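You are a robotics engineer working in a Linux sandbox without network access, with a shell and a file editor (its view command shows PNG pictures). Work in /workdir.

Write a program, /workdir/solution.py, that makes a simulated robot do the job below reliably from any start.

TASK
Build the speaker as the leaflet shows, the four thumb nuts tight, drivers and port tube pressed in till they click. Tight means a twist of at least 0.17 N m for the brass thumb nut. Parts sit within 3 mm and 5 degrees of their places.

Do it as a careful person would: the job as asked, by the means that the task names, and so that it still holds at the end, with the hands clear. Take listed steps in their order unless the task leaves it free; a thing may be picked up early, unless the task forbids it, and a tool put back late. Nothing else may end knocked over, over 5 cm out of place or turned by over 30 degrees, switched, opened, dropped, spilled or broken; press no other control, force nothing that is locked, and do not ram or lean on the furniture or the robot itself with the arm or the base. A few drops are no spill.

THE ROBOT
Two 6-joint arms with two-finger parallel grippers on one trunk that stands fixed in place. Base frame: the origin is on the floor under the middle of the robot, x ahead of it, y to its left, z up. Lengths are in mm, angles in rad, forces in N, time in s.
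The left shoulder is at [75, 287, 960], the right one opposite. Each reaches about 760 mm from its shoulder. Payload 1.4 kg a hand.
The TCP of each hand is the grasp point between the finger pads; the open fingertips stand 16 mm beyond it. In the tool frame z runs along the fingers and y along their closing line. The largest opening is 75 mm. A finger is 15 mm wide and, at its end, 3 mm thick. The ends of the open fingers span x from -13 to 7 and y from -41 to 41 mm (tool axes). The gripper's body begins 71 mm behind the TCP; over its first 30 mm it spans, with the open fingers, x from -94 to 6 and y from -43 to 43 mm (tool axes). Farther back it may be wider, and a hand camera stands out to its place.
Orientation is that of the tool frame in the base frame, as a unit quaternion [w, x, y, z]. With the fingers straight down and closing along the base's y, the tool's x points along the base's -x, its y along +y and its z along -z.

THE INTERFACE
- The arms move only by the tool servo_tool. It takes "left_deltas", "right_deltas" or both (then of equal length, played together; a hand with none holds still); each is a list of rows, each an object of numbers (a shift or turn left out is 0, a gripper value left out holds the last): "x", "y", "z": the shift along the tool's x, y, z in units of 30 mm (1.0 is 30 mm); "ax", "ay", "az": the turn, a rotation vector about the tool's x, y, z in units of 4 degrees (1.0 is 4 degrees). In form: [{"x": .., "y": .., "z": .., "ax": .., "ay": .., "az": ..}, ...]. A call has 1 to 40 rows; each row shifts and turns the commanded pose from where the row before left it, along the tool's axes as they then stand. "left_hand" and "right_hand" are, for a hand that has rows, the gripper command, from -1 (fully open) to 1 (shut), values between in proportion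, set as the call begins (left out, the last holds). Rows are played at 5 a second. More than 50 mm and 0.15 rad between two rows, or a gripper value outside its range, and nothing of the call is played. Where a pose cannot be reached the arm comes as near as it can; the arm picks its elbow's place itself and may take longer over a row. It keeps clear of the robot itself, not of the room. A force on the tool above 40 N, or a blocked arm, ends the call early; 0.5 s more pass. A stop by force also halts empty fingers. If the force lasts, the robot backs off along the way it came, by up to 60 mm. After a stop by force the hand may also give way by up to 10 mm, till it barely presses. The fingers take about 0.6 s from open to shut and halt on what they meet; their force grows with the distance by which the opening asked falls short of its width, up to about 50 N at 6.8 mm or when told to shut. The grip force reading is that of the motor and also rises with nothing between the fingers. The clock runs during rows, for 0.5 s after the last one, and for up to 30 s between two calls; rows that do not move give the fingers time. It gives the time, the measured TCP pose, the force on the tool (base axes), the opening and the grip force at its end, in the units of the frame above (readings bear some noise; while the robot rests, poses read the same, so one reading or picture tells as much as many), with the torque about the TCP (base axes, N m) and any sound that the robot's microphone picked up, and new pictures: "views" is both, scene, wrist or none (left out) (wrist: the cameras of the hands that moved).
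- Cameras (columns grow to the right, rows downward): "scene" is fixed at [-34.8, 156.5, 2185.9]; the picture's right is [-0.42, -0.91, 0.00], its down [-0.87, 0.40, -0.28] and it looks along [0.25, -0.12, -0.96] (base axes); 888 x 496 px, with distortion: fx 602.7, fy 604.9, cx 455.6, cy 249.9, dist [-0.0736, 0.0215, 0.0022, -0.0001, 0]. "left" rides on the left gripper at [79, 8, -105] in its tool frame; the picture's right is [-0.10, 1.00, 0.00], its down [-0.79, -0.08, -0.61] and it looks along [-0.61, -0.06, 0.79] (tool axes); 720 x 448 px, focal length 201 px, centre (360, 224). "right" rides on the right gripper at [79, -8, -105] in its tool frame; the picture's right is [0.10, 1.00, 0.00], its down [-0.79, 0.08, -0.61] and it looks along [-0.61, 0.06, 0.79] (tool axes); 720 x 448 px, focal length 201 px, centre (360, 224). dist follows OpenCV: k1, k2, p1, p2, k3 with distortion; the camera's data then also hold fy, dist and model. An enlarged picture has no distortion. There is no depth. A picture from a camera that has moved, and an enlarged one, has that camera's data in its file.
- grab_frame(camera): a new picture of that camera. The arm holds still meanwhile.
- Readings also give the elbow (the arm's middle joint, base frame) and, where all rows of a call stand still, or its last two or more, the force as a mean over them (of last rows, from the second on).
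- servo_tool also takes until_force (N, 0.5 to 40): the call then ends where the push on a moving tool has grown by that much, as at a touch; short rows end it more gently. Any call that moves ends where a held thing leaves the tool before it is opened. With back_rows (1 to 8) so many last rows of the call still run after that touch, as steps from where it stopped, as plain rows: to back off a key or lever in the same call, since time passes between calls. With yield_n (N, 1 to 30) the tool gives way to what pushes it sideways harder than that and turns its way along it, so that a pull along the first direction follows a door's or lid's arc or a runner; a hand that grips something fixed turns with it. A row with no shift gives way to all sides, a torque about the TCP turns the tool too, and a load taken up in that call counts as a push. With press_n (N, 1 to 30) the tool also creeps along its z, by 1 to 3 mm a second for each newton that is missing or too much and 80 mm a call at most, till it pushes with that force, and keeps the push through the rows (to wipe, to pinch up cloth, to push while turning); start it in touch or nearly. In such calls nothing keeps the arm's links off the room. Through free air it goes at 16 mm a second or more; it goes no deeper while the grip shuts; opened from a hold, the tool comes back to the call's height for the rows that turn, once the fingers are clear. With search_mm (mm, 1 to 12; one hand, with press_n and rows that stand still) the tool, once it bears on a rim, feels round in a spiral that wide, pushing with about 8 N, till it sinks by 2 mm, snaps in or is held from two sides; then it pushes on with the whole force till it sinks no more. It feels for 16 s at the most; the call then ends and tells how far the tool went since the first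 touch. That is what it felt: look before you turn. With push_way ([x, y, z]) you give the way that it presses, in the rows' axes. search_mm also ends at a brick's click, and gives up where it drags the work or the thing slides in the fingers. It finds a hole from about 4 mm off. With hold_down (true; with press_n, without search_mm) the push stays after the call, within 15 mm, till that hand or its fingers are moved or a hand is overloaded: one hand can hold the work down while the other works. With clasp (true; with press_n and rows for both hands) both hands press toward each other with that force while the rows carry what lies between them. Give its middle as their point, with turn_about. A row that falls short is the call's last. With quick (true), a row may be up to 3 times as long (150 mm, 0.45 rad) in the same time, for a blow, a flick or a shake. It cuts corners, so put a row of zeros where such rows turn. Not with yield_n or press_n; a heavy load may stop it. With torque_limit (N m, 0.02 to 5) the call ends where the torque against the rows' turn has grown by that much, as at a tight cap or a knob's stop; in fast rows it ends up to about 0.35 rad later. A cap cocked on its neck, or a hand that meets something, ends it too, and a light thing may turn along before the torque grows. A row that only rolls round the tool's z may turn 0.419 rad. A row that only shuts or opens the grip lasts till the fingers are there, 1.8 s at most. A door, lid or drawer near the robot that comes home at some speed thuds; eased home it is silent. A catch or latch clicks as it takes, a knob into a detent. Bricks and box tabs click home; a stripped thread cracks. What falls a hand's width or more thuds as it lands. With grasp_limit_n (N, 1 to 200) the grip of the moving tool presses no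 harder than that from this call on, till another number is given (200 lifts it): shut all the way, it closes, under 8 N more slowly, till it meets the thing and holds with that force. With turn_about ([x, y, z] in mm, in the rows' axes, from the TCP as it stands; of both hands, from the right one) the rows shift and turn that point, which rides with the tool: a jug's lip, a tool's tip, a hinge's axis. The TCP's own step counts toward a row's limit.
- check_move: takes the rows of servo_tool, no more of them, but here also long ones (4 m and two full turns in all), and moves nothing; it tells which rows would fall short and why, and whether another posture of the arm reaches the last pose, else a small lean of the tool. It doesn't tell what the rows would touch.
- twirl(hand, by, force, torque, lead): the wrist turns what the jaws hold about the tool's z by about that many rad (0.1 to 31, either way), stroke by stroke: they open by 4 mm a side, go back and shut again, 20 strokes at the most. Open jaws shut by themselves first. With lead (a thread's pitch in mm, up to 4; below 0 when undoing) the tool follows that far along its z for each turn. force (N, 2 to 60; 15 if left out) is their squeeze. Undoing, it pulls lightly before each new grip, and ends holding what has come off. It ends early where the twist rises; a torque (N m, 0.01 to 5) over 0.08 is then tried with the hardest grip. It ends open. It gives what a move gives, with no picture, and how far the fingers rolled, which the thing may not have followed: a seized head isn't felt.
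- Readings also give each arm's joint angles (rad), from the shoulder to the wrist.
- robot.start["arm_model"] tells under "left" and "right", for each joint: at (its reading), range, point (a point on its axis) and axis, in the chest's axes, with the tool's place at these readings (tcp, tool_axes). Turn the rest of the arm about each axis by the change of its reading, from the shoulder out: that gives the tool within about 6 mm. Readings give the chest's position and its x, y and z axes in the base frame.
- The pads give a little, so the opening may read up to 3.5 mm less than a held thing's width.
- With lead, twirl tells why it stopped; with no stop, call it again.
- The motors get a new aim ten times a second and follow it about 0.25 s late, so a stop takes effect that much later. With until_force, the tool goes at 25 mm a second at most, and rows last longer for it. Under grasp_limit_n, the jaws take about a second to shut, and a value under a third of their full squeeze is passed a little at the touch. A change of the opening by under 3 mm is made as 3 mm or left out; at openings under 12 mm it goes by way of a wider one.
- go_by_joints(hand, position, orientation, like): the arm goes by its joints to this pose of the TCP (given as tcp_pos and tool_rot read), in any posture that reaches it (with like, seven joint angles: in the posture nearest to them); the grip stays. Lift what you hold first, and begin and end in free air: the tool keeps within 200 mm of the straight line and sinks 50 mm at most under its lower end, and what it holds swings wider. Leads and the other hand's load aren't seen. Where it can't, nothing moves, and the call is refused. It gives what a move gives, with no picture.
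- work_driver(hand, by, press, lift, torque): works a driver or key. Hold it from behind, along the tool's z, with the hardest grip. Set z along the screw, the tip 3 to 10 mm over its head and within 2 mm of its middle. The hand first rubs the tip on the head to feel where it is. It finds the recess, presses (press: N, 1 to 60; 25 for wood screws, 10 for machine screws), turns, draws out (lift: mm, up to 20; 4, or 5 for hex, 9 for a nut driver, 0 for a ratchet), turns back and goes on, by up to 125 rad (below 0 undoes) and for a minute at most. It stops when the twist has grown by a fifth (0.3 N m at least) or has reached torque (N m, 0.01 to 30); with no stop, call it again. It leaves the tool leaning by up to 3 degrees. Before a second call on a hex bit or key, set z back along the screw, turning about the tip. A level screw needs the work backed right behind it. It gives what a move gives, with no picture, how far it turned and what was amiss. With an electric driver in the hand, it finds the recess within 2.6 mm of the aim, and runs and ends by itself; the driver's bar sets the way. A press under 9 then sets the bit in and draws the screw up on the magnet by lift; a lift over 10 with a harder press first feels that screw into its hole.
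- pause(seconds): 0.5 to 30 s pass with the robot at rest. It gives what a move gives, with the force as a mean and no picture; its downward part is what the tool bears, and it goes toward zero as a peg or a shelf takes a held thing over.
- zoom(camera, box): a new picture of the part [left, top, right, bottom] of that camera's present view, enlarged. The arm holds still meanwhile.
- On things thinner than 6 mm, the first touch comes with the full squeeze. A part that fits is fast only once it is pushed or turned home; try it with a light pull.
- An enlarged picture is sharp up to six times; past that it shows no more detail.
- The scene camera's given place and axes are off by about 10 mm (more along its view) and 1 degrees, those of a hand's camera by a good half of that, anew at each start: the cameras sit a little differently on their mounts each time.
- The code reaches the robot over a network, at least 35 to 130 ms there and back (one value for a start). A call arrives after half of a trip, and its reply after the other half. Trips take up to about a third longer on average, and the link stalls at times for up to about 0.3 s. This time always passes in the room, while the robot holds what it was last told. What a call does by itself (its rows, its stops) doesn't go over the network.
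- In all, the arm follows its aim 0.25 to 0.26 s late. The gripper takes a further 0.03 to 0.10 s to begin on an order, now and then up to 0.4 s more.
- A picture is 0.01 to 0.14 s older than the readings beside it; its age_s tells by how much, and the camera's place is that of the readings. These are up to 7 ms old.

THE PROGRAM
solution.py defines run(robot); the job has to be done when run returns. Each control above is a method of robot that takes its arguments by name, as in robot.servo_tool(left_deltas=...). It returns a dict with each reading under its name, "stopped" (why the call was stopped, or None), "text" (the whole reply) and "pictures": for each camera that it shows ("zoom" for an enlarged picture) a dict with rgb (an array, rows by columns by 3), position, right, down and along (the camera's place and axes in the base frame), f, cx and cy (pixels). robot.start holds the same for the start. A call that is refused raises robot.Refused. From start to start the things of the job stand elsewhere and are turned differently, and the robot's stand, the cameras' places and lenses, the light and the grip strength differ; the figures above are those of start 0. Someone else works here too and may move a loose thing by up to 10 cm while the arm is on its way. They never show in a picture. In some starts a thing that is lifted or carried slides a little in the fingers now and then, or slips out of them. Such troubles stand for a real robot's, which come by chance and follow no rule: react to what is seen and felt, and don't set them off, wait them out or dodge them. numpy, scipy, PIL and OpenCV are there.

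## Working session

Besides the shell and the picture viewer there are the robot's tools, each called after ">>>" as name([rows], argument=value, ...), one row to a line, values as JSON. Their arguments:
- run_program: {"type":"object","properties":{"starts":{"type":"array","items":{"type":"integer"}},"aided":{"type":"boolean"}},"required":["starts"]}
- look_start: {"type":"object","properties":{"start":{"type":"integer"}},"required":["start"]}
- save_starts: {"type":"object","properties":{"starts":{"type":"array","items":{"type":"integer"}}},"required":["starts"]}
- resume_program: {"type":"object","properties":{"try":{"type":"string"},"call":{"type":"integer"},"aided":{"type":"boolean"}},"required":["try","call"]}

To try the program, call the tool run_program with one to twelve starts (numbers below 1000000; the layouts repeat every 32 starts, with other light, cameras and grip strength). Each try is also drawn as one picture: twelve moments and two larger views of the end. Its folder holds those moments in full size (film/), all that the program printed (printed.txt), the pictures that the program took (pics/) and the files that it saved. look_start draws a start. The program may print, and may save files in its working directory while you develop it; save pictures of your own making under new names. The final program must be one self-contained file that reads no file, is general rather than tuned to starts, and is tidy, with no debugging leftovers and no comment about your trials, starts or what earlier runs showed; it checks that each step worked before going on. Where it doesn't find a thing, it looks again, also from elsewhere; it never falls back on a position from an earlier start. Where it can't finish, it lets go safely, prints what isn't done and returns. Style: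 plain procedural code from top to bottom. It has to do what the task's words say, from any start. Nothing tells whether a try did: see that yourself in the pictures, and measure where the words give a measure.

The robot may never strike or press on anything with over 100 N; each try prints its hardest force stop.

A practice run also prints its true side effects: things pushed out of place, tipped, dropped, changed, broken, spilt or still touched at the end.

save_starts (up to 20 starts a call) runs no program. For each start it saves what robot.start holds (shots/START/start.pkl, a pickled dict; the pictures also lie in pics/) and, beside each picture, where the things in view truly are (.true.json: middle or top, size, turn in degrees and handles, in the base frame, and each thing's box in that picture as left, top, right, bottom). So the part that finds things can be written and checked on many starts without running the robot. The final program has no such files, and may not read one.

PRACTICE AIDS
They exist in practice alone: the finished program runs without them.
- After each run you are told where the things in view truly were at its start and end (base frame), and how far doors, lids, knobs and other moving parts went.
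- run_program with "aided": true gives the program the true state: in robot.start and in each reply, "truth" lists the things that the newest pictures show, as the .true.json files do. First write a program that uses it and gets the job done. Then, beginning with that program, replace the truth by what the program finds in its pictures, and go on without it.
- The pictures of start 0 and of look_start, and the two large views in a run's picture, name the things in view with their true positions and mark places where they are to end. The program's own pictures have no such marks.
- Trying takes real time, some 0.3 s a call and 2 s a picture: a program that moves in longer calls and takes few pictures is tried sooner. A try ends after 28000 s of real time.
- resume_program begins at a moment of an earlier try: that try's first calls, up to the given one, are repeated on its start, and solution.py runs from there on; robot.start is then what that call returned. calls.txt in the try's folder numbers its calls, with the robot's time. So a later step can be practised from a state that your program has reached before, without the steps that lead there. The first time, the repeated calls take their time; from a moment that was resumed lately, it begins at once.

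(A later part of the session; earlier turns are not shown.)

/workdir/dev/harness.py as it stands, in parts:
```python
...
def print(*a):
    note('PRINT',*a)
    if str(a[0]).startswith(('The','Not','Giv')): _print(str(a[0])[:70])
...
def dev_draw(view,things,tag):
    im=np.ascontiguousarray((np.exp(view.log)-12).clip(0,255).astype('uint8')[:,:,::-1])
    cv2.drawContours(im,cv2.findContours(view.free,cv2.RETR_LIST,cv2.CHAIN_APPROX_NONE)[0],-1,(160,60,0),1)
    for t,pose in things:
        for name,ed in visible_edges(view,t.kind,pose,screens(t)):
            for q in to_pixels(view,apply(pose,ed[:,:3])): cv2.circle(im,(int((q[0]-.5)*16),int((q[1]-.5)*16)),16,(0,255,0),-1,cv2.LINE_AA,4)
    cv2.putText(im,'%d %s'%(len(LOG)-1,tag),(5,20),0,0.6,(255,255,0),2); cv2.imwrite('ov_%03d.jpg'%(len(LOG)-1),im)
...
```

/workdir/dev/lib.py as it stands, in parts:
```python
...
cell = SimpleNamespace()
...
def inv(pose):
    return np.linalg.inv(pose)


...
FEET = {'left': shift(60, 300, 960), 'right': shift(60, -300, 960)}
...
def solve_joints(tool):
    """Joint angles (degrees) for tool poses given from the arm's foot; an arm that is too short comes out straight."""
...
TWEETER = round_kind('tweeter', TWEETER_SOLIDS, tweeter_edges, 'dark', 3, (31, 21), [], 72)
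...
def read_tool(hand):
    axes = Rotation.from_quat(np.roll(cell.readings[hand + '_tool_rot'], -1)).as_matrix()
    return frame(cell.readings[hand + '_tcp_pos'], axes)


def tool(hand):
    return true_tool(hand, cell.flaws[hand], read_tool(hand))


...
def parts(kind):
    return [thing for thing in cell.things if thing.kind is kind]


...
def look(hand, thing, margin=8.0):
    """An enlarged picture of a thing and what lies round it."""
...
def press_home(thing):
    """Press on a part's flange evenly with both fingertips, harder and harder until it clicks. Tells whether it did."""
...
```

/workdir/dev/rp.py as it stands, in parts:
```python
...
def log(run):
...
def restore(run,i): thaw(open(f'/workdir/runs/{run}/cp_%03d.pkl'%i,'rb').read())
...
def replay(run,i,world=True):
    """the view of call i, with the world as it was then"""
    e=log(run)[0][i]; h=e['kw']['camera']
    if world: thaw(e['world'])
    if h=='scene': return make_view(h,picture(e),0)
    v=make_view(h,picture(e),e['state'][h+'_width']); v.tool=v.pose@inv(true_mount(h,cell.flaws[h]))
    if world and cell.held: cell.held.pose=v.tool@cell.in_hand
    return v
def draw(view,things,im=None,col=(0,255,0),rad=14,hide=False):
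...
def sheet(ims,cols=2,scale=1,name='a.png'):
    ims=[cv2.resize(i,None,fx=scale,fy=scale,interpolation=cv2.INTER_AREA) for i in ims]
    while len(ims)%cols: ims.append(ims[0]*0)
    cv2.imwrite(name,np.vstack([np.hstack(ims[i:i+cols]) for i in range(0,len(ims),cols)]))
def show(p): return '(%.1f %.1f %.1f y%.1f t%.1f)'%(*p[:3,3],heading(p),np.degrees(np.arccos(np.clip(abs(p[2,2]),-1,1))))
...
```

```bash
cd /workdir && cat src/c_shapes* src/f_seeing*; cat dev/harness.py dev/xinj.py dev/res.sh dev/build.sh dev/nt.sh
```

```text
# ---------------------------------------------------------------- shapes
# A solid is convex and is given by its corners. An edge point is a place and a direction.

def block(x0, x1, y0, y1, z0, z1):
    return np.array([(x, y, z) for x in (x0, x1) for y in (y0, y1) for z in (z0, z1)], float)


def rounded(x, y, z, radius):
    """A block about the origin with rounded edges."""
    bulge = radius * (unit(block(0, 1, 0, 1, 0, 1)[1:]) - 1)
    return np.vstack([((x, y, z) + bulge) * signs for signs in block(-1, 1, -1, 1, -1, 1)])


def ring(radius, z, x=0.0, y=0.0, count=48):
    a = np.arange(count) * 2 * np.pi / count
    return np.c_[x + radius * np.cos(a), y + radius * np.sin(a), np.full(count, z), -np.sin(a), np.cos(a), 0 * a]


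def drum(radius, z0, z1, x=0.0, y=0.0):
    return np.vstack([ring(radius, z, x, y)[:, :3] for z in (z0, z1)])


def lathe(*profile):
    """A round solid from pairs of a radius and a height."""
    return np.vstack([ring(radius, z)[:, :3] for radius, z in profile])


def loop(corners, step=3.0):
    """Evenly spaced edge points round a closed polygon."""
    corners = np.vstack([corners, corners[:1]]).astype(float)
    sides = np.diff(corners, axis=0)
    ends = np.r_[0, np.cumsum(np.linalg.norm(sides, axis=1))]
    along = np.arange(step / 2, ends[-1], step)
    side = np.searchsorted(ends, along) - 1
    return np.c_[corners[side] + (along - ends[side])[:, None] * unit(sides[side]), unit(sides[side])]


def rectangle(x, y, z, step=3.0):
    return loop([(-x, -y, z), (x, -y, z), (x, y, z), (-x, y, z)], step)


def flip(edges):
    return edges * (1, 1, 1, -1, -1, -1)


def planes_of(solids):
    """The faces of each solid, as rows of an outward normal and an offset."""
    faces = [np.unique(ConvexHull(solid).equations.round(4), axis=0) for solid in solids]
    return np.array([np.resize(planes, (max(map(len, faces)), 4)) for planes in faces], 'float32')


def crossings(points, eye, planes, inset):
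    """Where the lines from the points (0) to the eye (1) enter and leave each solid."""
    outside = np.einsum('nk,spk->nsp', np.float32(points), planes[..., :3], optimize=True) + planes[..., 3] + np.float32(inset)
    rate = planes[..., :3] @ np.float32(eye) + planes[..., 3] + np.float32(inset) - outside
    at = -outside / np.where(rate == 0, np.float32(1e-6), rate)
    return np.where(rate < 0, at, -np.inf).max(-1), np.where(rate >= 0, at, np.inf).min(-1)


def outline(solid, eye, step=2.0):
    """The edge points at which a solid stands out against its background."""
    along = unit(solid.mean(0) - eye)
    right = unit(np.cross(along, (0.31, 0.53, 0.79)))
    flat = (solid - eye) @ np.c_[right, np.cross(right, along)] / np.maximum((solid - eye) @ along, 5)[:, None]
    return loop(solid[cv2.convexHull(np.float32(flat * 1000), returnPoints=False)[:, 0]], step)


def joint_outline(kind, eye, step=2.0):
    """The outline of a thing's first two solids, taken together."""
    parts = [outline(solid, eye, step) for solid in kind.solids[:2]]
    return np.vstack([edges[np.greater(*crossings(edges[:, :3], eye, kind.planes[other, None], 0.1))[:, 0]]
                      for edges, other in zip(parts, (1, 0))])


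def skin(solids, step):
    """Points on the solids' surfaces."""
    points = []
    for solid in solids:
        for a, b, c in solid[ConvexHull(solid).simplices]:
            n = int(max(np.linalg.norm(v) for v in (b - a, c - a, c - b)) * 1.5 / step) + 1
            u, v = np.triu_indices(n + 1)
            points.append(a + np.outer(u, b - a) / n + np.outer(n - v, c - a) / n)
    points = np.vstack([solid for solid in solids if len(solid) < 30] + points)
    return points[np.unique(np.round(points / step), axis=0, return_index=True)[1]]


# Sections of a finger: height along the tool's z, back edge, thickness.
FINGER = [(16, -6, 3.2), (-11, -28, 7.6), (-34, -53, 17.5), (-44, -94, 21), (-62, -94, 25)]
HAND_BODY = [block(-96, 8, -48, 48, -105, -59), block(66, 98, -17, 17, -135, -101), block(-20, 70, -8, 8, -135, -115)]
WRIST_BODY = [block(-76, -12, -32, 32, -200, -105)]


def fingers(opening):
    sections = [block(back, 6, opening / 2, opening / 2 + thick, z, z)[::2] for z, back, thick in FINGER]
    return [np.vstack(pair) * (1, side, 1) for side in (1, -1) for pair in zip(sections, sections[1:])]


FINGER_POINTS = skin(fingers(0)[:4], 5.0)
BODY_POINTS = np.vstack([skin(HAND_BODY, 9.0), skin(WRIST_BODY, 18.0)])


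def hand_points(opening):
    finger = FINGER_POINTS + (0, opening / 2, 0)
    return np.vstack([finger, finger * (1, -1, 1), BODY_POINTS])


def fingertip_edges(opening):
    """The outline of both fingertips as the hand's own camera sees it."""
    corners = np.array([(6, 11.5, -20), (6, 7.6, -11), (6, 3.2, 15.2), (6, 2.5, 16), (6, 0.4, 15.6), (-6, 0, 15.5), (-17, 0, 2), (-26, 0, -12)])
    edges = loop(corners + (0, opening / 2, 0), 0.7)
    edges = edges[:np.argmin(np.linalg.norm(edges[:, :3] - corners[-1] - (0, opening / 2, 0), axis=1))]
    return np.vstack([edges, flip(edges * (1, -1, 1, 1, -1, 1))])


# ---------------------------------------------------------------- pictures and edge fitting
# A shade mixes the logarithms of red, green and blue, in one or more ways. Going along an edge, it is higher on the left.

SHADES = {'wood': [(1.5, 0, -1.0)], 'light': [(0.33, 0.34, 0.33)], 'dark': [(-0.33, -0.34, -0.33)], 'green': [(-1.0, 1.5, -0.5)],
          'white': [(0, 0.3, 0.7)], 'orange': [(1.2, -0.7, -0.5)], 'yellow': [(0.3, 0.4, -0.7)], 'brass': [(0.3, 0.4, -0.7), (0.1, 0.1, 0.1)], 'red': [(0.9, -0.9, 0)],
          'lemon': [(-0.3, 1.0, -0.7)], 'grey': [(0.1, -1.0, 1.0), (0.2, 0.2, 0.2), (-0.2, -0.2, -0.2)],
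          'timber': [(1.2, 0, -1.2), (0.25, 0.25, 0.25), (-0.25, -0.25, -0.25)], 'metal': [(0.25, 0.25, 0.25), (-0.25, -0.25, -0.25)]}
PICTURE = np.array([720, 448])


def to_pixels(view, points):
    local = apply(inv(view.pose), points)
    return local[..., :2] / np.maximum(local[..., 2:], 1.0) * view.f + view.centre


def on_plane(view, pixels, z):
    rays = np.c_[(pixels - view.centre) / view.f, np.ones(len(pixels))] @ view.pose[:3, :3].T
    return view.pose[:3, 3] + rays * (z - view.pose[2, 3]) / np.minimum(rays[:, 2:], -0.02)


def camera_of(picture):
    return frame(picture['position'], np.c_[picture['right'], picture['down'], picture['along']])


def take_view(camera, box):
    picture = call('zoom', camera=camera, box=[float(side) for side in box])['pictures']['zoom']
    colours = np.float32(picture['rgb']) + 12
    return Record(pose=camera_of(picture), f=picture['f'], centre=np.array([picture['cx'], picture['cy']]), log=np.log(colours),
                  smooth=cv2.GaussianBlur(colours, (0, 0), 0.9), free=np.ones(colours.shape[:2], 'uint8'))


def locate_view(view):
    """Give a hand's view its true pose, and mask what the hand hides."""
    flaws = cell.flaws[view.hand]
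    view.pose = true_mount(view.hand, flaws)
    hidden = np.zeros(PICTURE[::-1], 'uint8')
    for solid in fingers(view.opening) + [block(-96, 10, -52, 52, -85, -59)]:
        cv2.fillConvexPoly(hidden, cv2.convexHull(to_pixels(view, solid).astype('int32')), 1)
    view.free = 1 - cv2.dilate(hidden, np.ones((2 * int(2.5 + view.f / 250) + 1,) * 2))
    view.pose = true_camera(view.hand, flaws, view.told)


@lru_cache(20)
def shade(view, name, blur=1):
    return np.atleast_3d(cv2.GaussianBlur(view.log @ np.float32(SHADES[name]).T, (0, 0), blur))


def lookup(image, pixels):
    x, y = (np.clip(pixels[..., k], 0, image.shape[1 - k] - 1).astype('int32') for k in (0, 1))
    return image[y, x]


def in_sight(view, pixels):
    return ((pixels > 3) & (pixels + 3 < view.free.shape[::-1])).all(-1) & (lookup(view.free, pixels) > 0)


def unhidden(points, eye, things):
    """Which of the points can be seen from the eye past these things."""
    seen = np.ones(len(points), bool)
    for thing in things:
        enter, leave = crossings(apply(inv(thing.pose), points), apply(inv(thing.pose), eye), thing.kind.planes, 0.5)
        seen &= (np.maximum(enter, 0) > np.minimum(leave, 1)).all(1)
    return seen


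def visible_edges(view, kind, pose, screens):
    """A thing's edge points that this view should show, by shade, in the thing's frame."""
    eye = view.pose[:3, 3]
    groups = kind.edges(apply(inv(pose), eye), pose[2, :3])
    points = apply(pose, np.vstack([edges[:, :3] for _, edges in groups]))
    seen = in_sight(view, to_pixels(view, points))
    ray = apply(pose, kind.middle) - eye
    near = [thing for thing in screens
            if np.linalg.norm(np.cross(unit(ray), middle(thing) - eye)) < kind.size + thing.kind.size]
    seen[seen] = unhidden(points[seen], eye, near + [SimpleNamespace(kind=kind, pose=pose)])
    ends = np.cumsum([len(edges) for _, edges in groups])
    return [(name, edges[keep]) for (name, edges), keep in zip(groups, np.split(seen, ends)) if keep.any()]


def edge_pixels(view, pose, edges):
    points = apply(pose, edges[:, :3])
    pixels = to_pixels(view, points)
    along = unit(to_pixels(view, points + 0.2 * edges[:, 3:] @ pose[:3, :3].T) - pixels)
    return points, pixels, np.c_[-along[:, 1], along[:, 0]]


def match_edges(view, pose, groups, reach):
    """Rows of: the edge point, the pixel at which its edge was found, the edge's normal, and its strength."""
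    steps = np.arange(-reach - 1.5, reach + 1.6, 0.5)
    found = [np.zeros((0, 8))]
    for name, edges in groups:
        _, pixels, normals = edge_pixels(view, pose, edges)
        across = pixels[:, None] + steps[:, None] * normals[:, None]
        colours = cv2.remap(view.smooth, np.float32(across - 0.5), None, cv2.INTER_LINEAR, borderMode=cv2.BORDER_REPLICATE)
        profile = colours / colours.mean(1, keepdims=True) @ np.transpose(SHADES[name])
        drop = (profile[:, :-4] - profile[:, 4:]).max(-1) * in_sight(view, across[:, 2:-2])
        appeal = np.minimum(drop, 0.15 + 0.2 * drop) * np.exp(-0.5 * (steps[2:-2] / reach) ** 2)
        best = np.argmax(appeal[:, 1:-1], 1) + 1
        before, peak, after = (drop[np.arange(len(best)), best + k] for k in (-1, 0, 1))
        offset = steps[best + 2] + 0.5 * np.clip(0.5 * (before - after) / np.minimum(before - 2 * peak + after, -1e-9), -1, 1)
        found.append(np.c_[edges[:, :3], pixels + offset[:, None] * normals, normals, np.clip(peak / 0.08, 0, 1)])
    return np.vstack(found)


def fit(views, kind, start, prior, spread, screens=(), reaches=(8, 5, 3, 2), axes=np.eye(3)):
    """Bring a thing's edges onto those in the pictures. The spread (mm, degrees, along the axes) holds the pose near the prior."""
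    pose, root = start, np.kron(np.eye(2), axes) / np.r_[spread[:3], np.radians(spread[3:])]
    firm = root @ root.T
    grains = [max(1.0, 0.3 * view.f / np.linalg.norm(start[:3, 3] - view.pose[:3, 3])) for view in views]
    for turn, reach in enumerate(reaches):
        if turn in (0, len(reaches) - 2):
            groups = [visible_edges(view, kind, pose, screens) for view in views]
        matches = [match_edges(view, pose, group, reach * grain) for view, group, grain in zip(views, groups, grains)]
        strength = np.concatenate([found[:, 7] for found in matches])
        for _ in range(4):
            misses, slopes = [], []
            for view, found, grain in zip(views, matches, grains):
                points, normals = apply(pose, found[:, :3]), found[:, 5:7]
                local = apply(inv(view.pose), points)
                pull = np.c_[normals, -(normals * local[:, :2]).sum(1) / local[:, 2]] * view.f / local[:, 2:] @ view.pose[:3, :3].T
                misses.append(((found[:, 3:5] - to_pixels(view, points)) * normals).sum(1) / grain)
                slopes.append(np.c_[pull, np.cross(points - pose[:3, 3], pull)] / grain)
            miss, slope = np.concatenate(misses), np.vstack(slopes)
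            weight = strength / (1 + (miss / (0.3 * reach)) ** 2) ** 2 / 2
            info = slope.T * weight @ slope
            pose = nudge(pose, np.linalg.solve(info + firm, slope.T * weight @ miss + firm @ twist_between(pose, prior)))
    good = strength * np.exp(-(miss / 1.2) ** 4)
    return SimpleNamespace(pose=pose, info=info, shown=len(good), count=good.sum(), share=good.sum() / (len(good) + 12))


def search(views, kind, guesses, span, screens=(), keep=3):
    """Shift each guess over the table's plane; return the poses whose edges agree best with the pictures."""
    grid = np.mgrid[-1:1:21j, -1:1:21j, 0:1].reshape(3, -1).T * span
    ranked = []
    for pose in guesses:
        score, count = np.zeros(len(grid)), 8
        for view in views:
            blur = int(np.clip(round(span / 14 * view.f / np.linalg.norm(pose[:3, 3] - view.pose[:3, 3])), 1, 9))
            for name, edges in visible_edges(view, kind, pose, screens):
                points, _, normals = edge_pixels(view, pose, edges[::2 + len(edges) // 40])
                pixels = to_pixels(view, points + grid[:, None])
                inner, outer = pixels - blur * normals, pixels + blur * normals
                drop = (lookup(shade(view, name, blur), inner) - lookup(shade(view, name, blur), outer)).max(-1)
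                score += (np.clip(drop, -0.2, 0.2) * in_sight(view, inner) * in_sight(view, outer)).sum(1)
                count += len(points)
        ranked.append((score.max() / count, shift(*grid[score.argmax()]) @ pose))
    return [pose for _, pose in sorted(ranked, key=lambda entry: -entry[0])[:keep]]




# ======== dev harness (not in the final program)
import pickle, sys, time, traceback, io
np.set_printoptions(precision=2, suppress=True, linewidth=200)
LIMIT=3000; LOG=[]; NOTE=open('note.txt','w'); T0=time.time()
def note(*a): _print('%.0f #%d'%(cell.readings['time_s'],len(LOG)-1),*a,file=NOTE,flush=True)
_print=print
def print(*a):
    note('PRINT',*a)
    if str(a[0]).startswith(('The','Not','Giv')): _print(str(a[0])[:70])
_call=call
def call(name, **kw):
    if time.time()-T0>LIMIT: raise RuntimeError('dev limit')
    r=_call(name,**kw)
    LOG.append(dict(name=name,kw=kw,r={k:v for k,v in r.items() if k!='pictures'},state={k:v for k,v in cell.readings.items() if k not in('pictures','truth','arm_model')},
        pics={c:{k:v for k,v in p.items() if k!='rgb'} for c,p in (r.get('pictures') or {}).items()},flaws={h:f.copy() for h,f in cell.flaws.items()},
        world=freeze() if name=='zoom' else None))
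    if r.get('stopped'): note('STOP',name,r['stopped'])
    if 'leant' in str(r.get('text')): note('PRINT','LEANT')
    if r.get('heard'): note('HEARD',r['heard'])
    return r
def dev_start(robot):
    r=robot.start
    LOG.append(dict(name='start',kw=None,r={k:v for k,v in r.items() if k!='pictures'},state={k:v for k,v in r.items() if k!='pictures'},pics={c:{k:v for k,v in p.items() if k!='rgb'} for c,p in (r.get('pictures') or {}).items()}))
def dev_save(): pickle.dump(LOG,open('log.pkl','wb'))
def show(p): return '(%.1f %.1f %.1f y%.1f t%.1f)'%(*p[:3,3],heading(p),np.degrees(np.arccos(np.clip(abs(p[2,2]),-1,1))))
def diff(a,b):
    t=twist_between(a,b); return '[%.1f %.1f %.1f|%.1f %.1f %.1f]'%(*t[:3],*np.degrees(t[3:]))
def dev_draw(view,things,tag):
    im=np.ascontiguousarray((np.exp(view.log)-12).clip(0,255).astype('uint8')[:,:,::-1])
    cv2.drawContours(im,cv2.findContours(view.free,cv2.RETR_LIST,cv2.CHAIN_APPROX_NONE)[0],-1,(160,60,0),1)
    for t,pose in things:
        for name,ed in visible_edges(view,t.kind,pose,screens(t)):
            for q in to_pixels(view,apply(pose,ed[:,:3])): cv2.circle(im,(int((q[0]-.5)*16),int((q[1]-.5)*16)),16,(0,255,0),-1,cv2.LINE_AA,4)
    cv2.putText(im,'%d %s'%(len(LOG)-1,tag),(5,20),0,0.6,(255,255,0),2); cv2.imwrite('ov_%03d.jpg'%(len(LOG)-1),im)
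_refit,_snap=refit,snap
def snap(*a,**k):
    cell.view=_snap(*a,**k); return cell.view
def refit(views,thing,*a,**k):
    f=_refit(views,thing,*a,**k)
    if len(views)==1 and views[0] is getattr(cell,'view',None) and (views[0].f>250 or f.count<0.6*f.shown or gap(f.pose,thing.pose)[0]>3):
        note('  refit',thing.kind.name,'%.2f n%d'%(f.share,f.count),diff(thing.pose,f.pose)); dev_draw(views[0],[(thing,f.pose)],'%.2f'%f.share)
    return f
_off=off_place
def off_place(h,place):
    r=_off(h,place)
    if getattr(cell,'noted',None)==len(LOG): return r
    cell.noted=len(LOG); note('  off',diff(place,inv(cell.cabinet.pose)@tool(h)@cell.in_hand),'F',np.round(cell.readings[h+'_force']),'w',width(h)); return r
def status(h,goal=None,tag=''):
    r=cell.readings; note(tag,'F',np.round(r[h+'_force'],1),'T',np.round(r[h+'_wrist_torque'],2),'w',r[h+'_width'],'g',r[h+'_grasp_force'],diff(goal,tool(h)) if goal is not None else '')
KINDS={k.name:k for k in list(globals().values()) if isinstance(k,Record) and hasattr(k,'solids')}
def freeze():
    d={k:v for k,v in vars(cell).items() if k not in ('robot','things','boards','cabinet','held','view','lenses','readings','last_seen','overview')}
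    d['lenses']={h:{k:v for k,v in l.items() if k!='rgb'} for h,l in cell.lenses.items()}
    d['readings']={k:v for k,v in cell.readings.items() if k not in('pictures','truth','arm_model','text')}
    d['things']=[{**vars(t),'kind':t.kind.name} for t in cell.things]; d['heldi']=cell.things.index(cell.held) if cell.held else None
    return pickle.dumps(d)
def checkpoint(tag):
    open('cp_%03d.pkl'%(len(LOG)-1),'wb').write(freeze()); note('CHECKPOINT',tag,'real %d cpu %d'%(time.time()-T0,time.process_time()))
def restore(robot,d):
    cell.bad_grasps=[]; vars(cell).update(d); cell.scene_size=(888,496); cell.lost=cell.lost if isinstance(cell.lost,dict) else dict(cell.lost); cell.robot=robot; cell.things=[Record(**{'inspected':False,**t,'kind':KINDS[t['kind']]}) for t in d['things']]
    cell.boards=[t for t in cell.things if t.kind is BOARD]; cell.cabinet=[t for t in cell.things if t.kind is CABINET][0]
    cell.wall=cell.boards[1].pose[1,3]+968; cell.lost={k:v if v.ndim==2 else shift(*v) for k,v in cell.lost.items()}
    cell.held=cell.things[d['heldi']] if d['heldi'] is not None else None
def _trace(name,before=None,after=None):
    fn=globals()[name]
    def g(*a,**k):
        if before: before(*a,**k)
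        r=fn(*a,**k)
        if after: after(r,*a,**k)
        return r
    globals()[name]=g
def _things(*a):
    for t in cell.things[1:]: note('   ',t.kind.name,show(shift(*middle(t)-t.pose[:3,3])@t.pose),'' if t.place is None else 'placed')
_trace('survey',after=_things)
_trace('look_again',lambda *a:note('LOOK AGAIN'))
def _truth(kind):
    return ['%d %d %d y%d t%d'%(*t['centre'],t['yaw'],t['tilt']) for t in LOG[-1]['r'].get('truth') or [] if t['name'].endswith(kind.name)]
_trace('changed_places',after=lambda r,k:note('CHANGED',k.name,[show(shift(*apply(p,k.middle))) for p in r[:4]],'TRUE',_truth(k),'cab',_truth(CABINET),show(shift(*middle(cell.cabinet)))))
_trace('look_round',lambda h,a=0:note('LOOK ROUND',h,a))
_trace('feel_stud',after=lambda r,h,s,p:note('FELT',diff(p,r)))
_trace('press',after=lambda r,h,g,f:note('  press',f,'F%.0f'%cell.readings[h+'_force'][2],'Tx %.2f'%(cell.readings[h+'_wrist_torque']@g[:3,0])))
_trace('get_clear',lambda:status(cell.active,tag='GET CLEAR'))
_trace('bring_cabinet',lambda:checkpoint('cabinet'))
_trace('fill',lambda s,p:checkpoint('fill '+s.kind.name))
_trace('tighten',lambda n:checkpoint('tighten'),lambda r,n:note('tight',r))
_trace('press_home',lambda n:checkpoint('press '+n.kind.name),lambda r,n:note('pressed',r))
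_trace('take',lambda t,p,*a:note('TAKE',t.kind.name,show(t.pose),p.hand,'span',p.span,show(t.pose@p.relabel@p.grasp),'merit %.2f'%p.merit,'final' if p.final else 'stop',show(p.goal)),
       lambda r,t,p,*a:status(p.hand,tag='  taken') if r else note('REPLAN'))
_trace('push',lambda *a,**k:k.get('pace')==2.5 and note('PECK'))
_trace('inspect',lambda t:note('INSPECT',t.kind.name,show(shift(*middle(t)))),lambda r,t:note('  inspected',r,show(shift(*middle(t)-t.pose[:3,3])@t.pose),'up %.2f'%t.pose[2,2],'TRUE',_truth(t.kind)))
_trace('forget',lambda t:note('FORGET',t.kind.name,show(t.pose)))
_trace('set_down',lambda h,p:note('SET DOWN',show(p)))
_trace('let_go',lambda h,*a:status(h,tag='  let go'))
_survey=survey
def dev_resume(robot):
    import base64; restore(robot,pickle.loads(base64.b64decode(RESUME))); LOG.extend([LOG[0]]*RESUME_AT)
_run=run
def run(robot):
    dev_start(robot)
    if 'RESUME' in globals(): globals().update(start_up=dev_resume,survey=lambda:None)
    try: _run(robot)
    except Exception: _print(traceback.format_exc()[-300:]); note(traceback.format_exc())
    finally: dev_save(); _print('t %d real %d from %s'%(cell.readings['time_s'],time.time()-T0,time.strftime('%H:%M',time.gmtime(T0))))

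ATTEMPTS=9; LIMIT=2400
_travel,_persist=travel,persist
INJ=SimpleNamespace(kinds=None)
def travel(hand,goal,opening=None):
    if INJ.kinds is None:
        INJ.rng=np.random.default_rng(int(abs(cell.robot.start['left_tcp_pos'][0])*10))
        INJ.kinds=[k for k in VICTIMS if INJ.rng.random()<VICTIMS[k]]
    if cell.held and cell.held.kind in INJ.kinds and holding(hand) and tool(hand)[2,3]<900:
        kind=cell.held.kind; INJ.kinds.remove(kind); rng=INJ.rng; here=tool(hand)
        if rng.random()<0.6 and kind is not BAFFLE:
            d=goal[:3,3]-here[:3,3]; d[2]=0; far=min(rng.uniform(40,130),np.linalg.norm(d))
            to=shift(*unit(d)*far+(0,0,50))@here
            pts=np.vstack([hand_points(width(hand)),apply(cell.in_hand,kind.points)])
            to=shift(z=max(0,15-headroom(height_map(standing(),14),to[None],pts)[0]))@to
            push(hand,shift(z=to[2,3]-here[2,3])@here,to,pace=30,rest=0)
        note('INJECT',kind.name,show(tool(hand)))
        servo(hand,[],opening=min(cell.span+12,75),rest=3); servo(hand,[],opening=0,rest=3); raise Trouble('dropped')
    _travel(hand,goal,opening)
def persist(attempt,*a):
    if attempt is finish and a[0].kind is NUT: return
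    try: _persist(attempt,*a)
    except Defeat as d:
        print('DEFEAT %s'%d)
        if a and a[0].kind is BAFFLE: raise
        for k in missing(): new_thing(k,shift(900,700,700)).place=shift(900,900,0)
        get_clear()
VICTIMS={CROSSOVER:0.3,PAD:0.6,BRACE:0.5,BAFFLE:0.2,NUT:0.8,WOOFER:0.7,TWEETER:0.7,TUBE:0.7}
#!/bin/bash
# res.sh RUN CALL x.py : dev build that restores the checkpoint of that run
cd /workdir; d=runs/$1; printf "RESUME='%s'\nRESUME_AT=%d\n" "$(base64 -w0 $d/cp_$(printf %03d $2).pkl)" $2 > /tmp/resume.py
dev/build.sh /tmp/resume.py "${@:3}"; echo $d
#!/bin/bash
# build.sh [x.py] : with an argument, a dev build (harness + experiment); without, the final program
cd /workdir; cat src/[a-z]_*.py > dev/lib.py
if [ -n "$1" ]; then cat dev/lib.py dev/harness.py "$@" > solution.py; else cp dev/lib.py solution.py; fi
python3 -m py_compile solution.py
#!/bin/bash
# nt.sh RUN FROM TO : notes in a range of calls, without routine speaker fits
awk -v a=$2 -v b=$3 '{n=substr($2,2)+0; if(n>=a && n<=b) print}' /workdir/runs/$1/note.txt | grep -v -E "refit (cabinet|baffle) 0.[6789].*\[-?[01]\.. -?[01]\.. -?[01]\..\|" | cut -d' ' -f2- | sed 's/  */ /g' | cut -c1-${4:-170}
```

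```bash
cd /workdir && cat dev/rp.py dev/ed.py dev/sumry.py; ls runs | tail -20; grep -n -E "press|snap" runs/035_start69/note.txt | cut -c1-120 | head -70
```

```text
import pickle,glob,cv2,numpy as np
import lib
from lib import *
np.set_printoptions(precision=2, suppress=True, linewidth=220)
KINDS={k.name:k for k in list(vars(lib).values()) if isinstance(k,Record) and hasattr(k,'solids')}
_L={}
def log(run):
    if run not in _L:
        d=f'/workdir/runs/{run}'; L=pickle.load(open(d+'/log.pkl','rb'))
        files=sorted((f for f in glob.glob(d+'/pics/*.png') if not f.split('/')[-1].startswith('000')),key=lambda f:int(f.split('/')[-1].split('_')[0]))
        E=[(i,e) for i,e in enumerate(L) if e['name']!='start' and e['pics']]
        files=files[-len(E):] if E else []
        for (i,e),f in zip(E,files): e['file']=f; e['i']=i
        _L[run]=L,[e for i,e in E]
    return _L[run]
def picture(e):
    p=dict(list(e['pics'].values())[0]); p['rgb']=cv2.imread(e['file'])[:,:,::-1].copy(); return p
def thaw(d):
    cell.lost={}; cell.bad_grasps=[]; d=pickle.loads(d); vars(cell).update(d); cell.lost=dict(cell.lost); cell.things=[Record(**{'inspected':False,**t,'kind':KINDS[t['kind']]}) for t in d['things']]
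    cell.boards=[t for t in cell.things if t.kind is BOARD]; cell.cabinet=([t for t in cell.things if t.kind is CABINET]+[None])[0]
    if 'wall' not in d and cell.boards: cell.wall=cell.boards[1].pose[1,3]+968
    cell.lost={k:v if v.ndim==2 else shift(*v) for k,v in cell.lost.items()}
    cell.held=cell.things[d['heldi']] if d['heldi'] is not None else None
def restore(run,i): thaw(open(f'/workdir/runs/{run}/cp_%03d.pkl'%i,'rb').read())
def make_view(h,p,w):
    real=lib.call; lib.call=lambda *a,**k:{'pictures':{'zoom':p}}
    v=take_view(h,(0,0,1,1)); lib.call=real
    if h!='scene': v.hand,v.opening,v.told=h,w,v.pose; locate_view(v)
    return v
def replay(run,i,world=True):
    """the view of call i, with the world as it was then"""
    e=log(run)[0][i]; h=e['kw']['camera']
    if world: thaw(e['world'])
    if h=='scene': return make_view(h,picture(e),0)
    v=make_view(h,picture(e),e['state'][h+'_width']); v.tool=v.pose@inv(true_mount(h,cell.flaws[h]))
    if world and cell.held: cell.held.pose=v.tool@cell.in_hand
    return v
def draw(view,things,im=None,col=(0,255,0),rad=14,hide=False):
    if im is None:
        im=np.ascontiguousarray((np.exp(view.log)-12).clip(0,255).astype('uint8')[:,:,::-1])
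        cv2.drawContours(im,cv2.findContours(view.free,cv2.RETR_LIST,cv2.CHAIN_APPROX_NONE)[0],-1,(160,60,0),1)
    for t in things:
        if t.kind.edges is None: continue
        for name,ed in visible_edges(view,t.kind,t.pose,screens(t) if hide else []):
            for q in to_pixels(view,apply(t.pose,ed[:,:3])): cv2.circle(im,(int((q[0]-.5)*16),int((q[1]-.5)*16)),rad,col,-1,cv2.LINE_AA,4)
    return im
def sheet(ims,cols=2,scale=1,name='a.png'):
    ims=[cv2.resize(i,None,fx=scale,fy=scale,interpolation=cv2.INTER_AREA) for i in ims]
    while len(ims)%cols: ims.append(ims[0]*0)
    cv2.imwrite(name,np.vstack([np.hstack(ims[i:i+cols]) for i in range(0,len(ims),cols)]))
def show(p): return '(%.1f %.1f %.1f y%.1f t%.1f)'%(*p[:3,3],heading(p),np.degrees(np.arccos(np.clip(abs(p[2,2]),-1,1))))
def diff(a,b):
    t=twist_between(a,b); return '[%.1f %.1f %.1f|%.1f %.1f %.1f]'%(*t[:3],*np.degrees(t[3:]))
def views(run,*calls,cols=2,scale=1):
    ims=[]
    for i in calls:
        v=replay(run,i); im=draw(v,[t for t in cell.things if t.kind is not BOARD],hide=True); cv2.putText(im,str(i),(5,20),0,0.6,(255,255,0),2); ims.append(im)
    sheet(ims,cols,scale)
def calls(run,a,b):
    L=log(run)[0]
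    for i in range(a,b+1):
        e=L[i]; s=e['state']
        if e['name']!='servo_tool': print(i,e['name']); continue
        h='left' if 'left_deltas' in e['kw'] else 'right'; cell.readings=s; cell.flaws=e['flaws']
        print(i,'%.1f'%s['time_s'],h[0],len(e['kw'][h+'_deltas']),show(tool(h)),'w',s[h+'_width'],'F',*np.round(s[h+'_force']),'T',*s[h+'_wrist_torque'],'STOP' if e['r']['stopped'] else '')
def sub(f,a,b,new):
    f='/workdir/src/'+f; s=open(f).read(); i=s.index(a); j=s.index(b,i) if b else len(s); open(f,'w').write(s[:i]+new+s[j:])
def rep(f,a,b):
    f='/workdir/src/'+f; s=open(f).read(); assert a in s,(f,a); open(f,'w').write(s.replace(a,b))
import sys,re,glob
for d in sorted(glob.glob(f'/workdir/runs/{sys.argv[1]}*')):
    out=d.split('/')[-1]+':'; cur=None; pecks=0; ev=[]
    for l in open(d+'/note.txt'):
        w=l.split()
        if len(w)<3: continue
        if w[2]=='TAKE':
            name=l.split('TAKE ')[1].split(' (')[0].split()[-1][:2].upper(); m=re.search(r'(left|right) span [\d.]+ \(.*? t([\d.]+)\)',l)
            out+=' %s%s%s'%(name,m.group(1)[0],'>' if ' stop ' in l else '')
        elif w[2]=='REPLAN': out+='~'
        elif w[2]=='FORGET': out+=' (%s lost %s)'%(w[1],l.split('FORGET ')[1].split(' (')[0].split()[-1][:2].upper())
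        elif w[2]=='LOOK': out+=' L' if w[3]=='AGAIN' else 'R'*(int(w[1][1:])>20)
        elif w[2]=='inspected': out+='+' if w[3]=='True' else '-'
        elif w[2]=='CHANGED': out+='C'
        elif w[2]=='PECK': out+='.'
        elif w[2]=='PRINT': out+=' <%s %s>'%(w[1],' '.join(w[3:]).replace('; trying again','').replace('the ','').replace('stopped in row ','r')[:42])
        elif w[2]=='tight': out+=' T' if w[3]=='True' else ' t'
        elif w[2]=='pressed': out+='P' if w[3]=='True' else 'p'
        elif w[2]=='HEARD' and 'snap' not in l: out+=' {%s %s}'%(w[1],' '.join(w[3:]))
    out=re.sub(r' <(#\d+) dropped> \(#\d+ lost ..\) L',r'!\1',re.sub(r' \{#\d+ thud\}','',out)); out=re.sub(r'\.{5,}',lambda m:'.%d'%len(m.group(0)),out)
    print(out[:900],w[0]+'s')
032_start62
033_start64
033_start66
033_start75
033_start79
033_start81
033_start83
033_start85
033_start87
034_start65
034_start79
034_start87
035_start65
035_start67
035_start69
035_start72
035_start74
035_start76
035_start79
035_start85
292:860 #401 CHECKPOINT press woofer real 759 cpu 55
294:868 #405   press 10 F10 Tx -0.08
295:869 #406   press 14 F16 Tx 0.02
296:871 #407   press 18 F19 Tx 0.03
297:872 #408 HEARD snap
298:872 #408   press 22 F22 Tx -0.10
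299:874 #409 pressed True
315:911 #429 CHECKPOINT press woofer real 808 cpu 56
317:919 #433   press 10 F11 Tx -0.07
318:920 #434   press 14 F16 Tx -0.01
319:921 #435 HEARD snap
320:921 #435   press 18 F17 Tx -0.37
321:923 #436 pressed True
339:963 #457 CHECKPOINT press tweeter real 854 cpu 56
341:971 #461   press 10 F12 Tx -0.15
342:972 #462   press 14 F15 Tx -0.24
343:974 #463   press 18 F19 Tx -0.35
344:975 #464   press 22 F23 Tx -0.36
345:976 #465   press 26 F25 Tx -0.47
346:978 #466   press 30 F26 Tx -0.54
347:980 #467 pressed False
348:980 #467 CHECKPOINT press tweeter real 874 cpu 57
350:988 #471   press 10 F10 Tx -0.17
351:989 #472   press 14 F14 Tx -0.28
352:990 #473   press 18 F18 Tx -0.31
353:992 #474   press 22 F22 Tx -0.39
354:993 #475   press 26 F24 Tx -0.41
355:995 #476   press 30 F26 Tx -0.58
356:998 #477 pressed False
357:998 #477 CHECKPOINT press tweeter real 896 cpu 57
359:1005 #481   press 10 F11 Tx -0.20
360:1006 #482   press 14 F15 Tx -0.28
361:1007 #483   press 18 F19 Tx -0.33
362:1009 #484   press 22 F24 Tx -0.36
363:1010 #485   press 26 F25 Tx -0.46
364:1012 #486   press 30 F27 Tx -0.56
365:1014 #487 pressed False
366:1014 #487 CHECKPOINT press tweeter real 918 cpu 57
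368:1022 #491   press 10 F13 Tx -0.22
369:1023 #492   press 14 F17 Tx -0.26
370:1024 #493   press 18 F20 Tx -0.30
371:1026 #494   press 22 F23 Tx -0.38
372:1027 #495   press 26 F25 Tx -0.44
373:1029 #496   press 30 F27 Tx -0.50
374:1032 #497 pressed False
375:1032 #497 CHECKPOINT press tweeter real 948 cpu 57
377:1039 #501   press 10 F11 Tx -0.23
378:1040 #502   press 14 F16 Tx -0.29
379:1042 #503   press 18 F20 Tx -0.31
380:1043 #504   press 22 F23 Tx -0.38
381:1044 #505   press 26 F24 Tx -0.50
382:1046 #506   press 30 F29 Tx -0.62
383:1049 #507 pressed False
384:1049 #507 CHECKPOINT press tweeter real 975 cpu 57
386:1056 #511   press 10 F12 Tx -0.08
387:1057 #512 HEARD snap
388:1057 #512   press 14 F13 Tx -0.27
389:1059 #513 pressed True
415:1137 #552 CHECKPOINT press port tube real 1072 cpu 60
417:1144 #556   press 10 F10 Tx -0.02
418:1145 #557   press 14 F15 Tx -0.01
419:1147 #558   press 18 F20 Tx -0.04
420:1148 #559   press 22 F22 Tx 0.00
421:1149 #560 HEARD snap
422:1149 #560   press 26 F25 Tx -0.19
423:1151 #561 pressed True
```

```bash
cd /workdir/dev && cat > t1.py <<'E'
from rp import *
run='035_start69'; L=log(run)[0]
restore(run,457)
for i in list(range(458,468))+list(range(508,514)):
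    e=L[i]; s=e['state']
    if e['name']!='servo_tool': print(i,e['name']); continue
    h='left' if 'left_deltas' in e['kw'] else 'right'; cell.readings=s; cell.flaws=e['flaws']
    t=tool(h)
    print(i,h,show(t),'lean %.1f'%np.degrees(np.arcsin(t[2,1])),'J',np.round(solve_joints(inv(FEET[h])@read_tool(h)),1),'read',np.round(np.degrees(s[h+'_joint angles']),1),'F',np.round(s[h+'_force']),'T',np.round(np.array(s[h+'_wrist_torque'])@t[:3,:3],2))
print([show(t.pose) for t in parts(TWEETER)], show(cell.cabinet.pose))
E
python3 t1.py
```

```text
458 right (308.4 -60.1 882.6 y135.0 t9.6) lean -0.2 J [-41.7  19.5 102.8  58.2  -8.6 -86.8] read [ 41.7  19.4   0.  102.8  58.1  98.6  86.9] F [-0. -0. -0.] T [-0.01  0.02 -0.01]
459 zoom
460 right (305.4 -62.6 867.9 y135.9 t9.9) lean -0.0 J [-41.8  19.7 106.   54.4  -8.9 -86.1] read [ 41.9  19.6   0.  106.1  54.3  98.9  86.1] F [-0. -0.  1.] T [-0.01  0.04 -0.01]
461 right (304.7 -64.2 861.8 y135.7 t10.0) lean -0.1 J [-41.7  19.9 107.1  53.2  -8.9 -86.2] read [ 41.8  20.    0.  107.1  53.2  99.   86.2] F [ 0.  0. 12.] T [-0.15 -0.02  0.07]
462 right (304.2 -63.9 861.3 y135.8 t10.1) lean -0.1 J [-41.9  19.9 107.3  53.   -9.  -86.2] read [ 41.9  19.9   0.  107.4  52.9  99.   86.2] F [ 2.  0. 15.] T [-0.24  0.01  0.03]
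463 right (304.4 -65.0 860.4 y135.7 t10.2) lean 1.1 J [-41.7  18.8 109.1  51.   -9.  -86. ] read [ 41.8  18.8   0.  109.1  51.   99.   86.1] F [ 0. -1. 19.] T [-0.35 -0.01  0.07]
464 right (303.4 -65.6 859.2 y135.6 t10.5) lean 2.4 J [-41.7  17.7 111.   49.   -8.9 -85.9] read [ 41.8  17.7   0.  111.   48.9  99.   86. ] F [-0. -2. 23.] T [-0.36  0.01  0.07]
465 right (302.3 -67.9 857.0 y135.5 t10.8) lean 3.3 J [-41.6  16.7 112.9  47.1  -9.  -85.7] read [ 41.7  16.7   0.  112.8  47.2  99.   85.8] F [-2. -1. 25.] T [-0.47 -0.05  0.13]
466 right (300.4 -70.1 852.9 y135.5 t11.4) lean 4.6 J [-41.5  15.4 115.7  44.1  -8.9 -85.4] read [ 41.6  15.4   0.  115.8  44.   98.9  85.5] F [-1. -0. 26.] T [-0.54 -0.01  0.18]
467 right (302.0 -66.5 890.7 y135.7 t11.4) lean 5.5 J [-41.4  12.2 110.7  51.5  -8.3 -85. ] read [ 41.4  12.2   0.  110.7  51.4  98.3  85. ] F [-1. -2. -1.] T [-0.05 -0.04 -0.  ]
508 right (305.0 -63.4 883.5 y135.8 t10.0) lean 0.1 J [-41.8  18.2 104.3  57.5  -8.9 -86.1] read [ 41.8  18.1   0.  104.4  57.4  99.   86.2] F [1. 1. 1.] T [ 0.03 -0.02 -0.04]
509 zoom
510 right (305.6 -62.5 867.7 y135.3 t10.0) lean 0.2 J [-41.8  19.5 106.2  54.2  -8.9 -86.6] read [ 41.9  19.6   0.  106.1  54.4  98.9  86.8] F [ 0. -0.  0.] T [ 0.03 -0.01 -0.02]
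511 right (304.7 -63.7 862.2 y135.5 t10.1) lean -0.3 J [-41.9  20.1 106.8  53.6  -9.  -86.6] read [ 41.9  20.2   0.  106.7  53.6  99.1  86.7] F [ 0.  1. 12.] T [-0.08  0.01  0.07]
512 right (304.0 -63.9 860.8 y135.6 t10.2) lean -0.0 J [-42.   19.9 107.5  52.8  -9.1 -86.6] read [ 42.   19.9   0.  107.4  52.9  99.1  86.6] F [-1. -2. 13.] T [-0.27  0.1   0.04]
513 right (304.0 -64.0 891.2 y135.5 t10.1) lean -0.3 J [-41.8  17.8 103.   59.7  -9.  -86.6] read [ 41.8  17.8   0.  103.   59.6  98.9  86.5] F [ 0. -0. -1.] T [-0.02  0.03 -0.02]
['(308.1 -65.1 846.0 y-59.6 t0.0)'] (308.3 -90.1 825.0 y-89.6 t0.0)
```

```bash
cd /workdir/dev && cat > t1.py <<'E'
from rp import *
run='035_start69'; L=log(run)[0]
ims=[]
for i in (455,456,459,469,509):
    if L[i]['name']!='zoom': continue
    v=replay(run,i); im=draw(v,parts(TWEETER)); cv2.putText(im,str(i),(5,20),0,0.6,(255,255,0),2); ims.append(im)
sheet(ims[-4:],2)
E
python3 t1.py
```

```text
(no output)
```

View /workdir/dev/a.png

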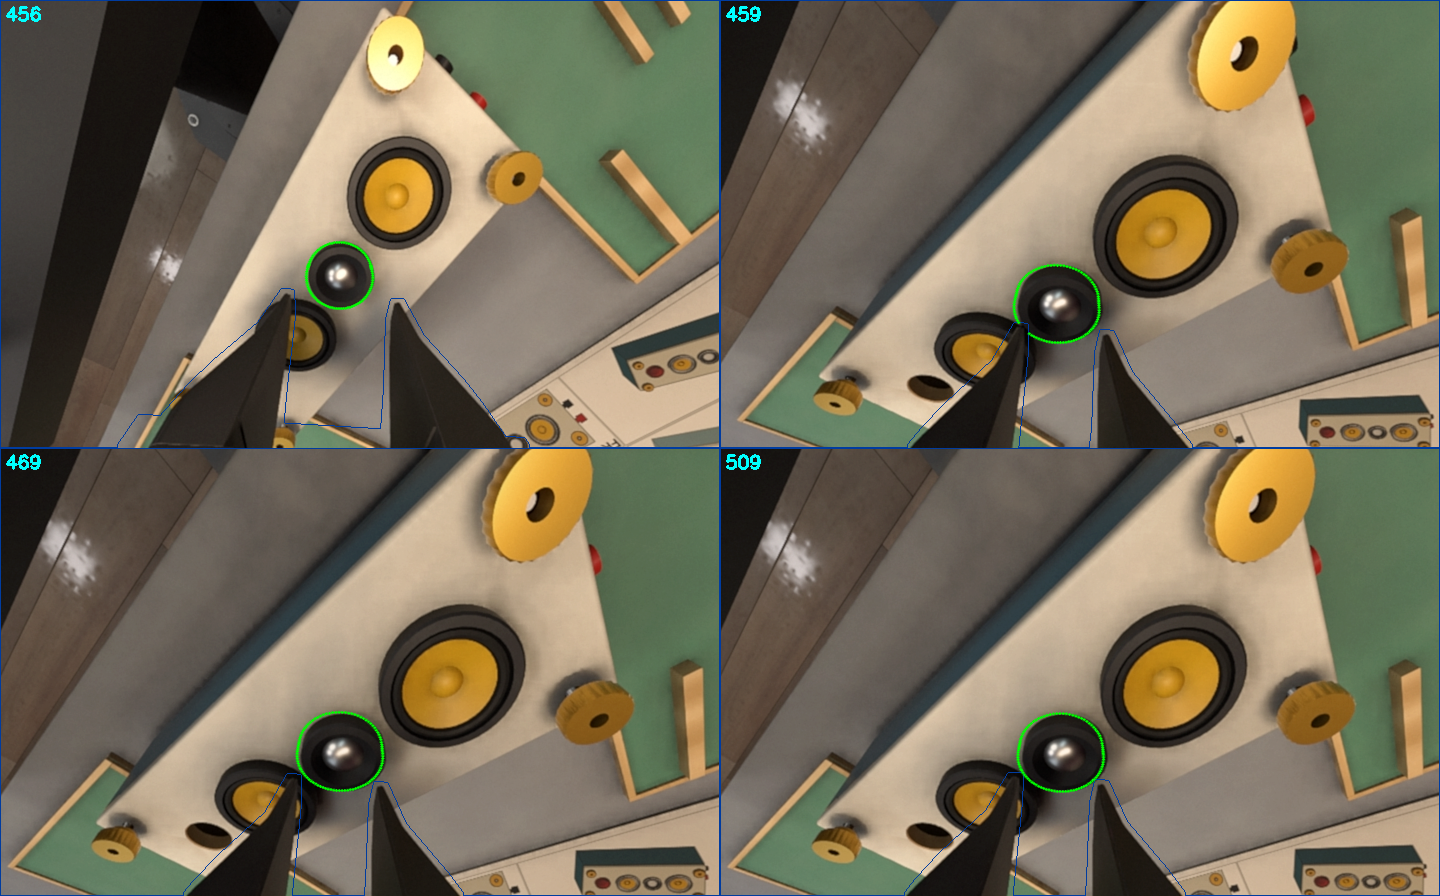

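```bash
cd /workdir && cat > dev/xp.py <<'E'

_press2=press
def press(h,g,f):
    _press2(h,g,f); v=look(h,parts(TWEETER)[0],10); dev_draw(v,[(parts(TWEETER)[0],parts(TWEETER)[0].pose)],'%d'%f)
def build():
    press_home(parts(TWEETER)[0])
E
dev/res.sh 035_start69 457 dev/xp.py
```

```text
runs/035_start69
```

>>> resume_program(try="runs/035_start69", call=457, aided=true)

```text
start 69: the program ran to its end; ended at 990 s after 19 calls; force stops 0; side effects: none; picture: runs/036_start69/film.png
truly, at the start (base frame, mm): speaker cabinet middle [321.0, -102.0, 794.0], turned 97.0 degrees; crossover middle [351.0, 207.0, 767.0], turned -92.0 degrees; window brace middle [373.0, 297.0, 782.0], turned -89.0 degrees; damping pad middle [293.0, 270.0, 768.0], turned 1.0 degrees; damping pad middle [283.0, 188.0, 768.0], turned 174.0 degrees; speaker baffle middle [492.0, 214.0, 768.0], turned -89.0 degrees; woofer middle [578.0, -365.0, 760.0], turned 60.0 degrees; woofer middle [353.0, -510.0, 768.0], turned -126.0 degrees; tweeter middle [359.0, -378.0, 761.0], turned 87.0 degrees; port tube middle [471.0, -530.0, 767.0], turned -67.0 degrees; brass thumb nut middle [271.0, -312.0, 755.0], turned 33.0 degrees; brass thumb nut middle [324.0, -322.0, 755.0], turned -72.0 degrees; brass thumb nut middle [249.0, -356.0, 755.0], turned 98.0 degrees; brass thumb nut middle [214.0, -537.0, 751.0], turned -90.0 degrees; driver parts board middle [395.0, -412.0, 746.0], turned -90.0 degrees; cabinet parts board middle [404.0, 212.0, 753.0], turned -89.0 degrees
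truly, at the end (base frame, mm): speaker cabinet middle [304.0, -79.0, 794.0], turned -89.0 degrees; crossover middle [304.0, -43.0, 769.0], turned -89.0 degrees; window brace middle [305.0, -86.0, 789.0], turned 1.0 degrees; damping pad middle [302.0, 7.0, 775.0], turned -89.0 degrees; damping pad middle [304.0, -136.0, 775.0], turned 91.0 degrees; speaker baffle middle [304.0, -88.0, 831.0], turned -89.0 degrees; woofer middle [303.0, -5.0, 826.0], turned 109.0 degrees; woofer middle [304.0, -119.0, 826.0], turned -48.0 degrees; tweeter middle [304.0, -61.0, 834.0], turned -29.0 degrees; port tube middle [475.0, -529.0, 767.0], turned 7.0 degrees; brass thumb nut middle [263.0, 36.0, 850.0], turned -22.0 degrees; brass thumb nut middle [346.0, -211.0, 850.0], turned -1.0 degrees; brass thumb nut middle [266.0, -212.0, 850.0], turned 145.0 degrees; brass thumb nut middle [343.0, 37.0, 850.0], turned 101.0 degrees; driver parts board middle [395.0, -412.0, 746.0], turned -90.0 degrees; blue plug middle [502.0, 444.0, 747.0], turned -90.0 degrees
Not done: thumb nut, thumb nut, thumb nut, thumb nut, tweeter, port tu
t 989 real 534 from 00:33
```

```bash
cd /workdir/dev && cat ../runs/036_start69/note.txt | cut -c1-150; python3 - <<'E'
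import glob,cv2,numpy as np
f=sorted(glob.glob('/workdir/runs/036_start69/ov_*.jpg'))[1:7]
ims=[cv2.resize(cv2.imread(x)[100:400,160:560],None,fx=1.2,fy=1.2) for x in f]
while len(ims)%3: ims.append(ims[0]*0)
cv2.imwrite('a.png',np.vstack([np.hstack(ims[i:i+3]) for i in range(0,len(ims),3)]))
E
```

```text
963 #457 CHECKPOINT press tweeter real 510 cpu 1
966 #459   refit baffle 0.75 n146 [-0.2 0.1 -0.6|0.1 0.0 0.1]
971 #461   press 10 F12 Tx -0.11
972 #463   press 14 F15 Tx -0.28
974 #465   press 18 F19 Tx -0.26
975 #467   press 22 F22 Tx -0.32
976 #469   press 26 F25 Tx -0.46
978 #471   press 30 F28 Tx -0.52
981 #473 pressed False
981 #473 GET CLEAR F [ 0.  -0.1 -1.4] T [ 0.01  0.03 -0.02] w 34.4 g 0.1 
990 #476 PRINT Not done: thumb nut, thumb nut, thumb nut, thumb nut, tweeter, port tube
```

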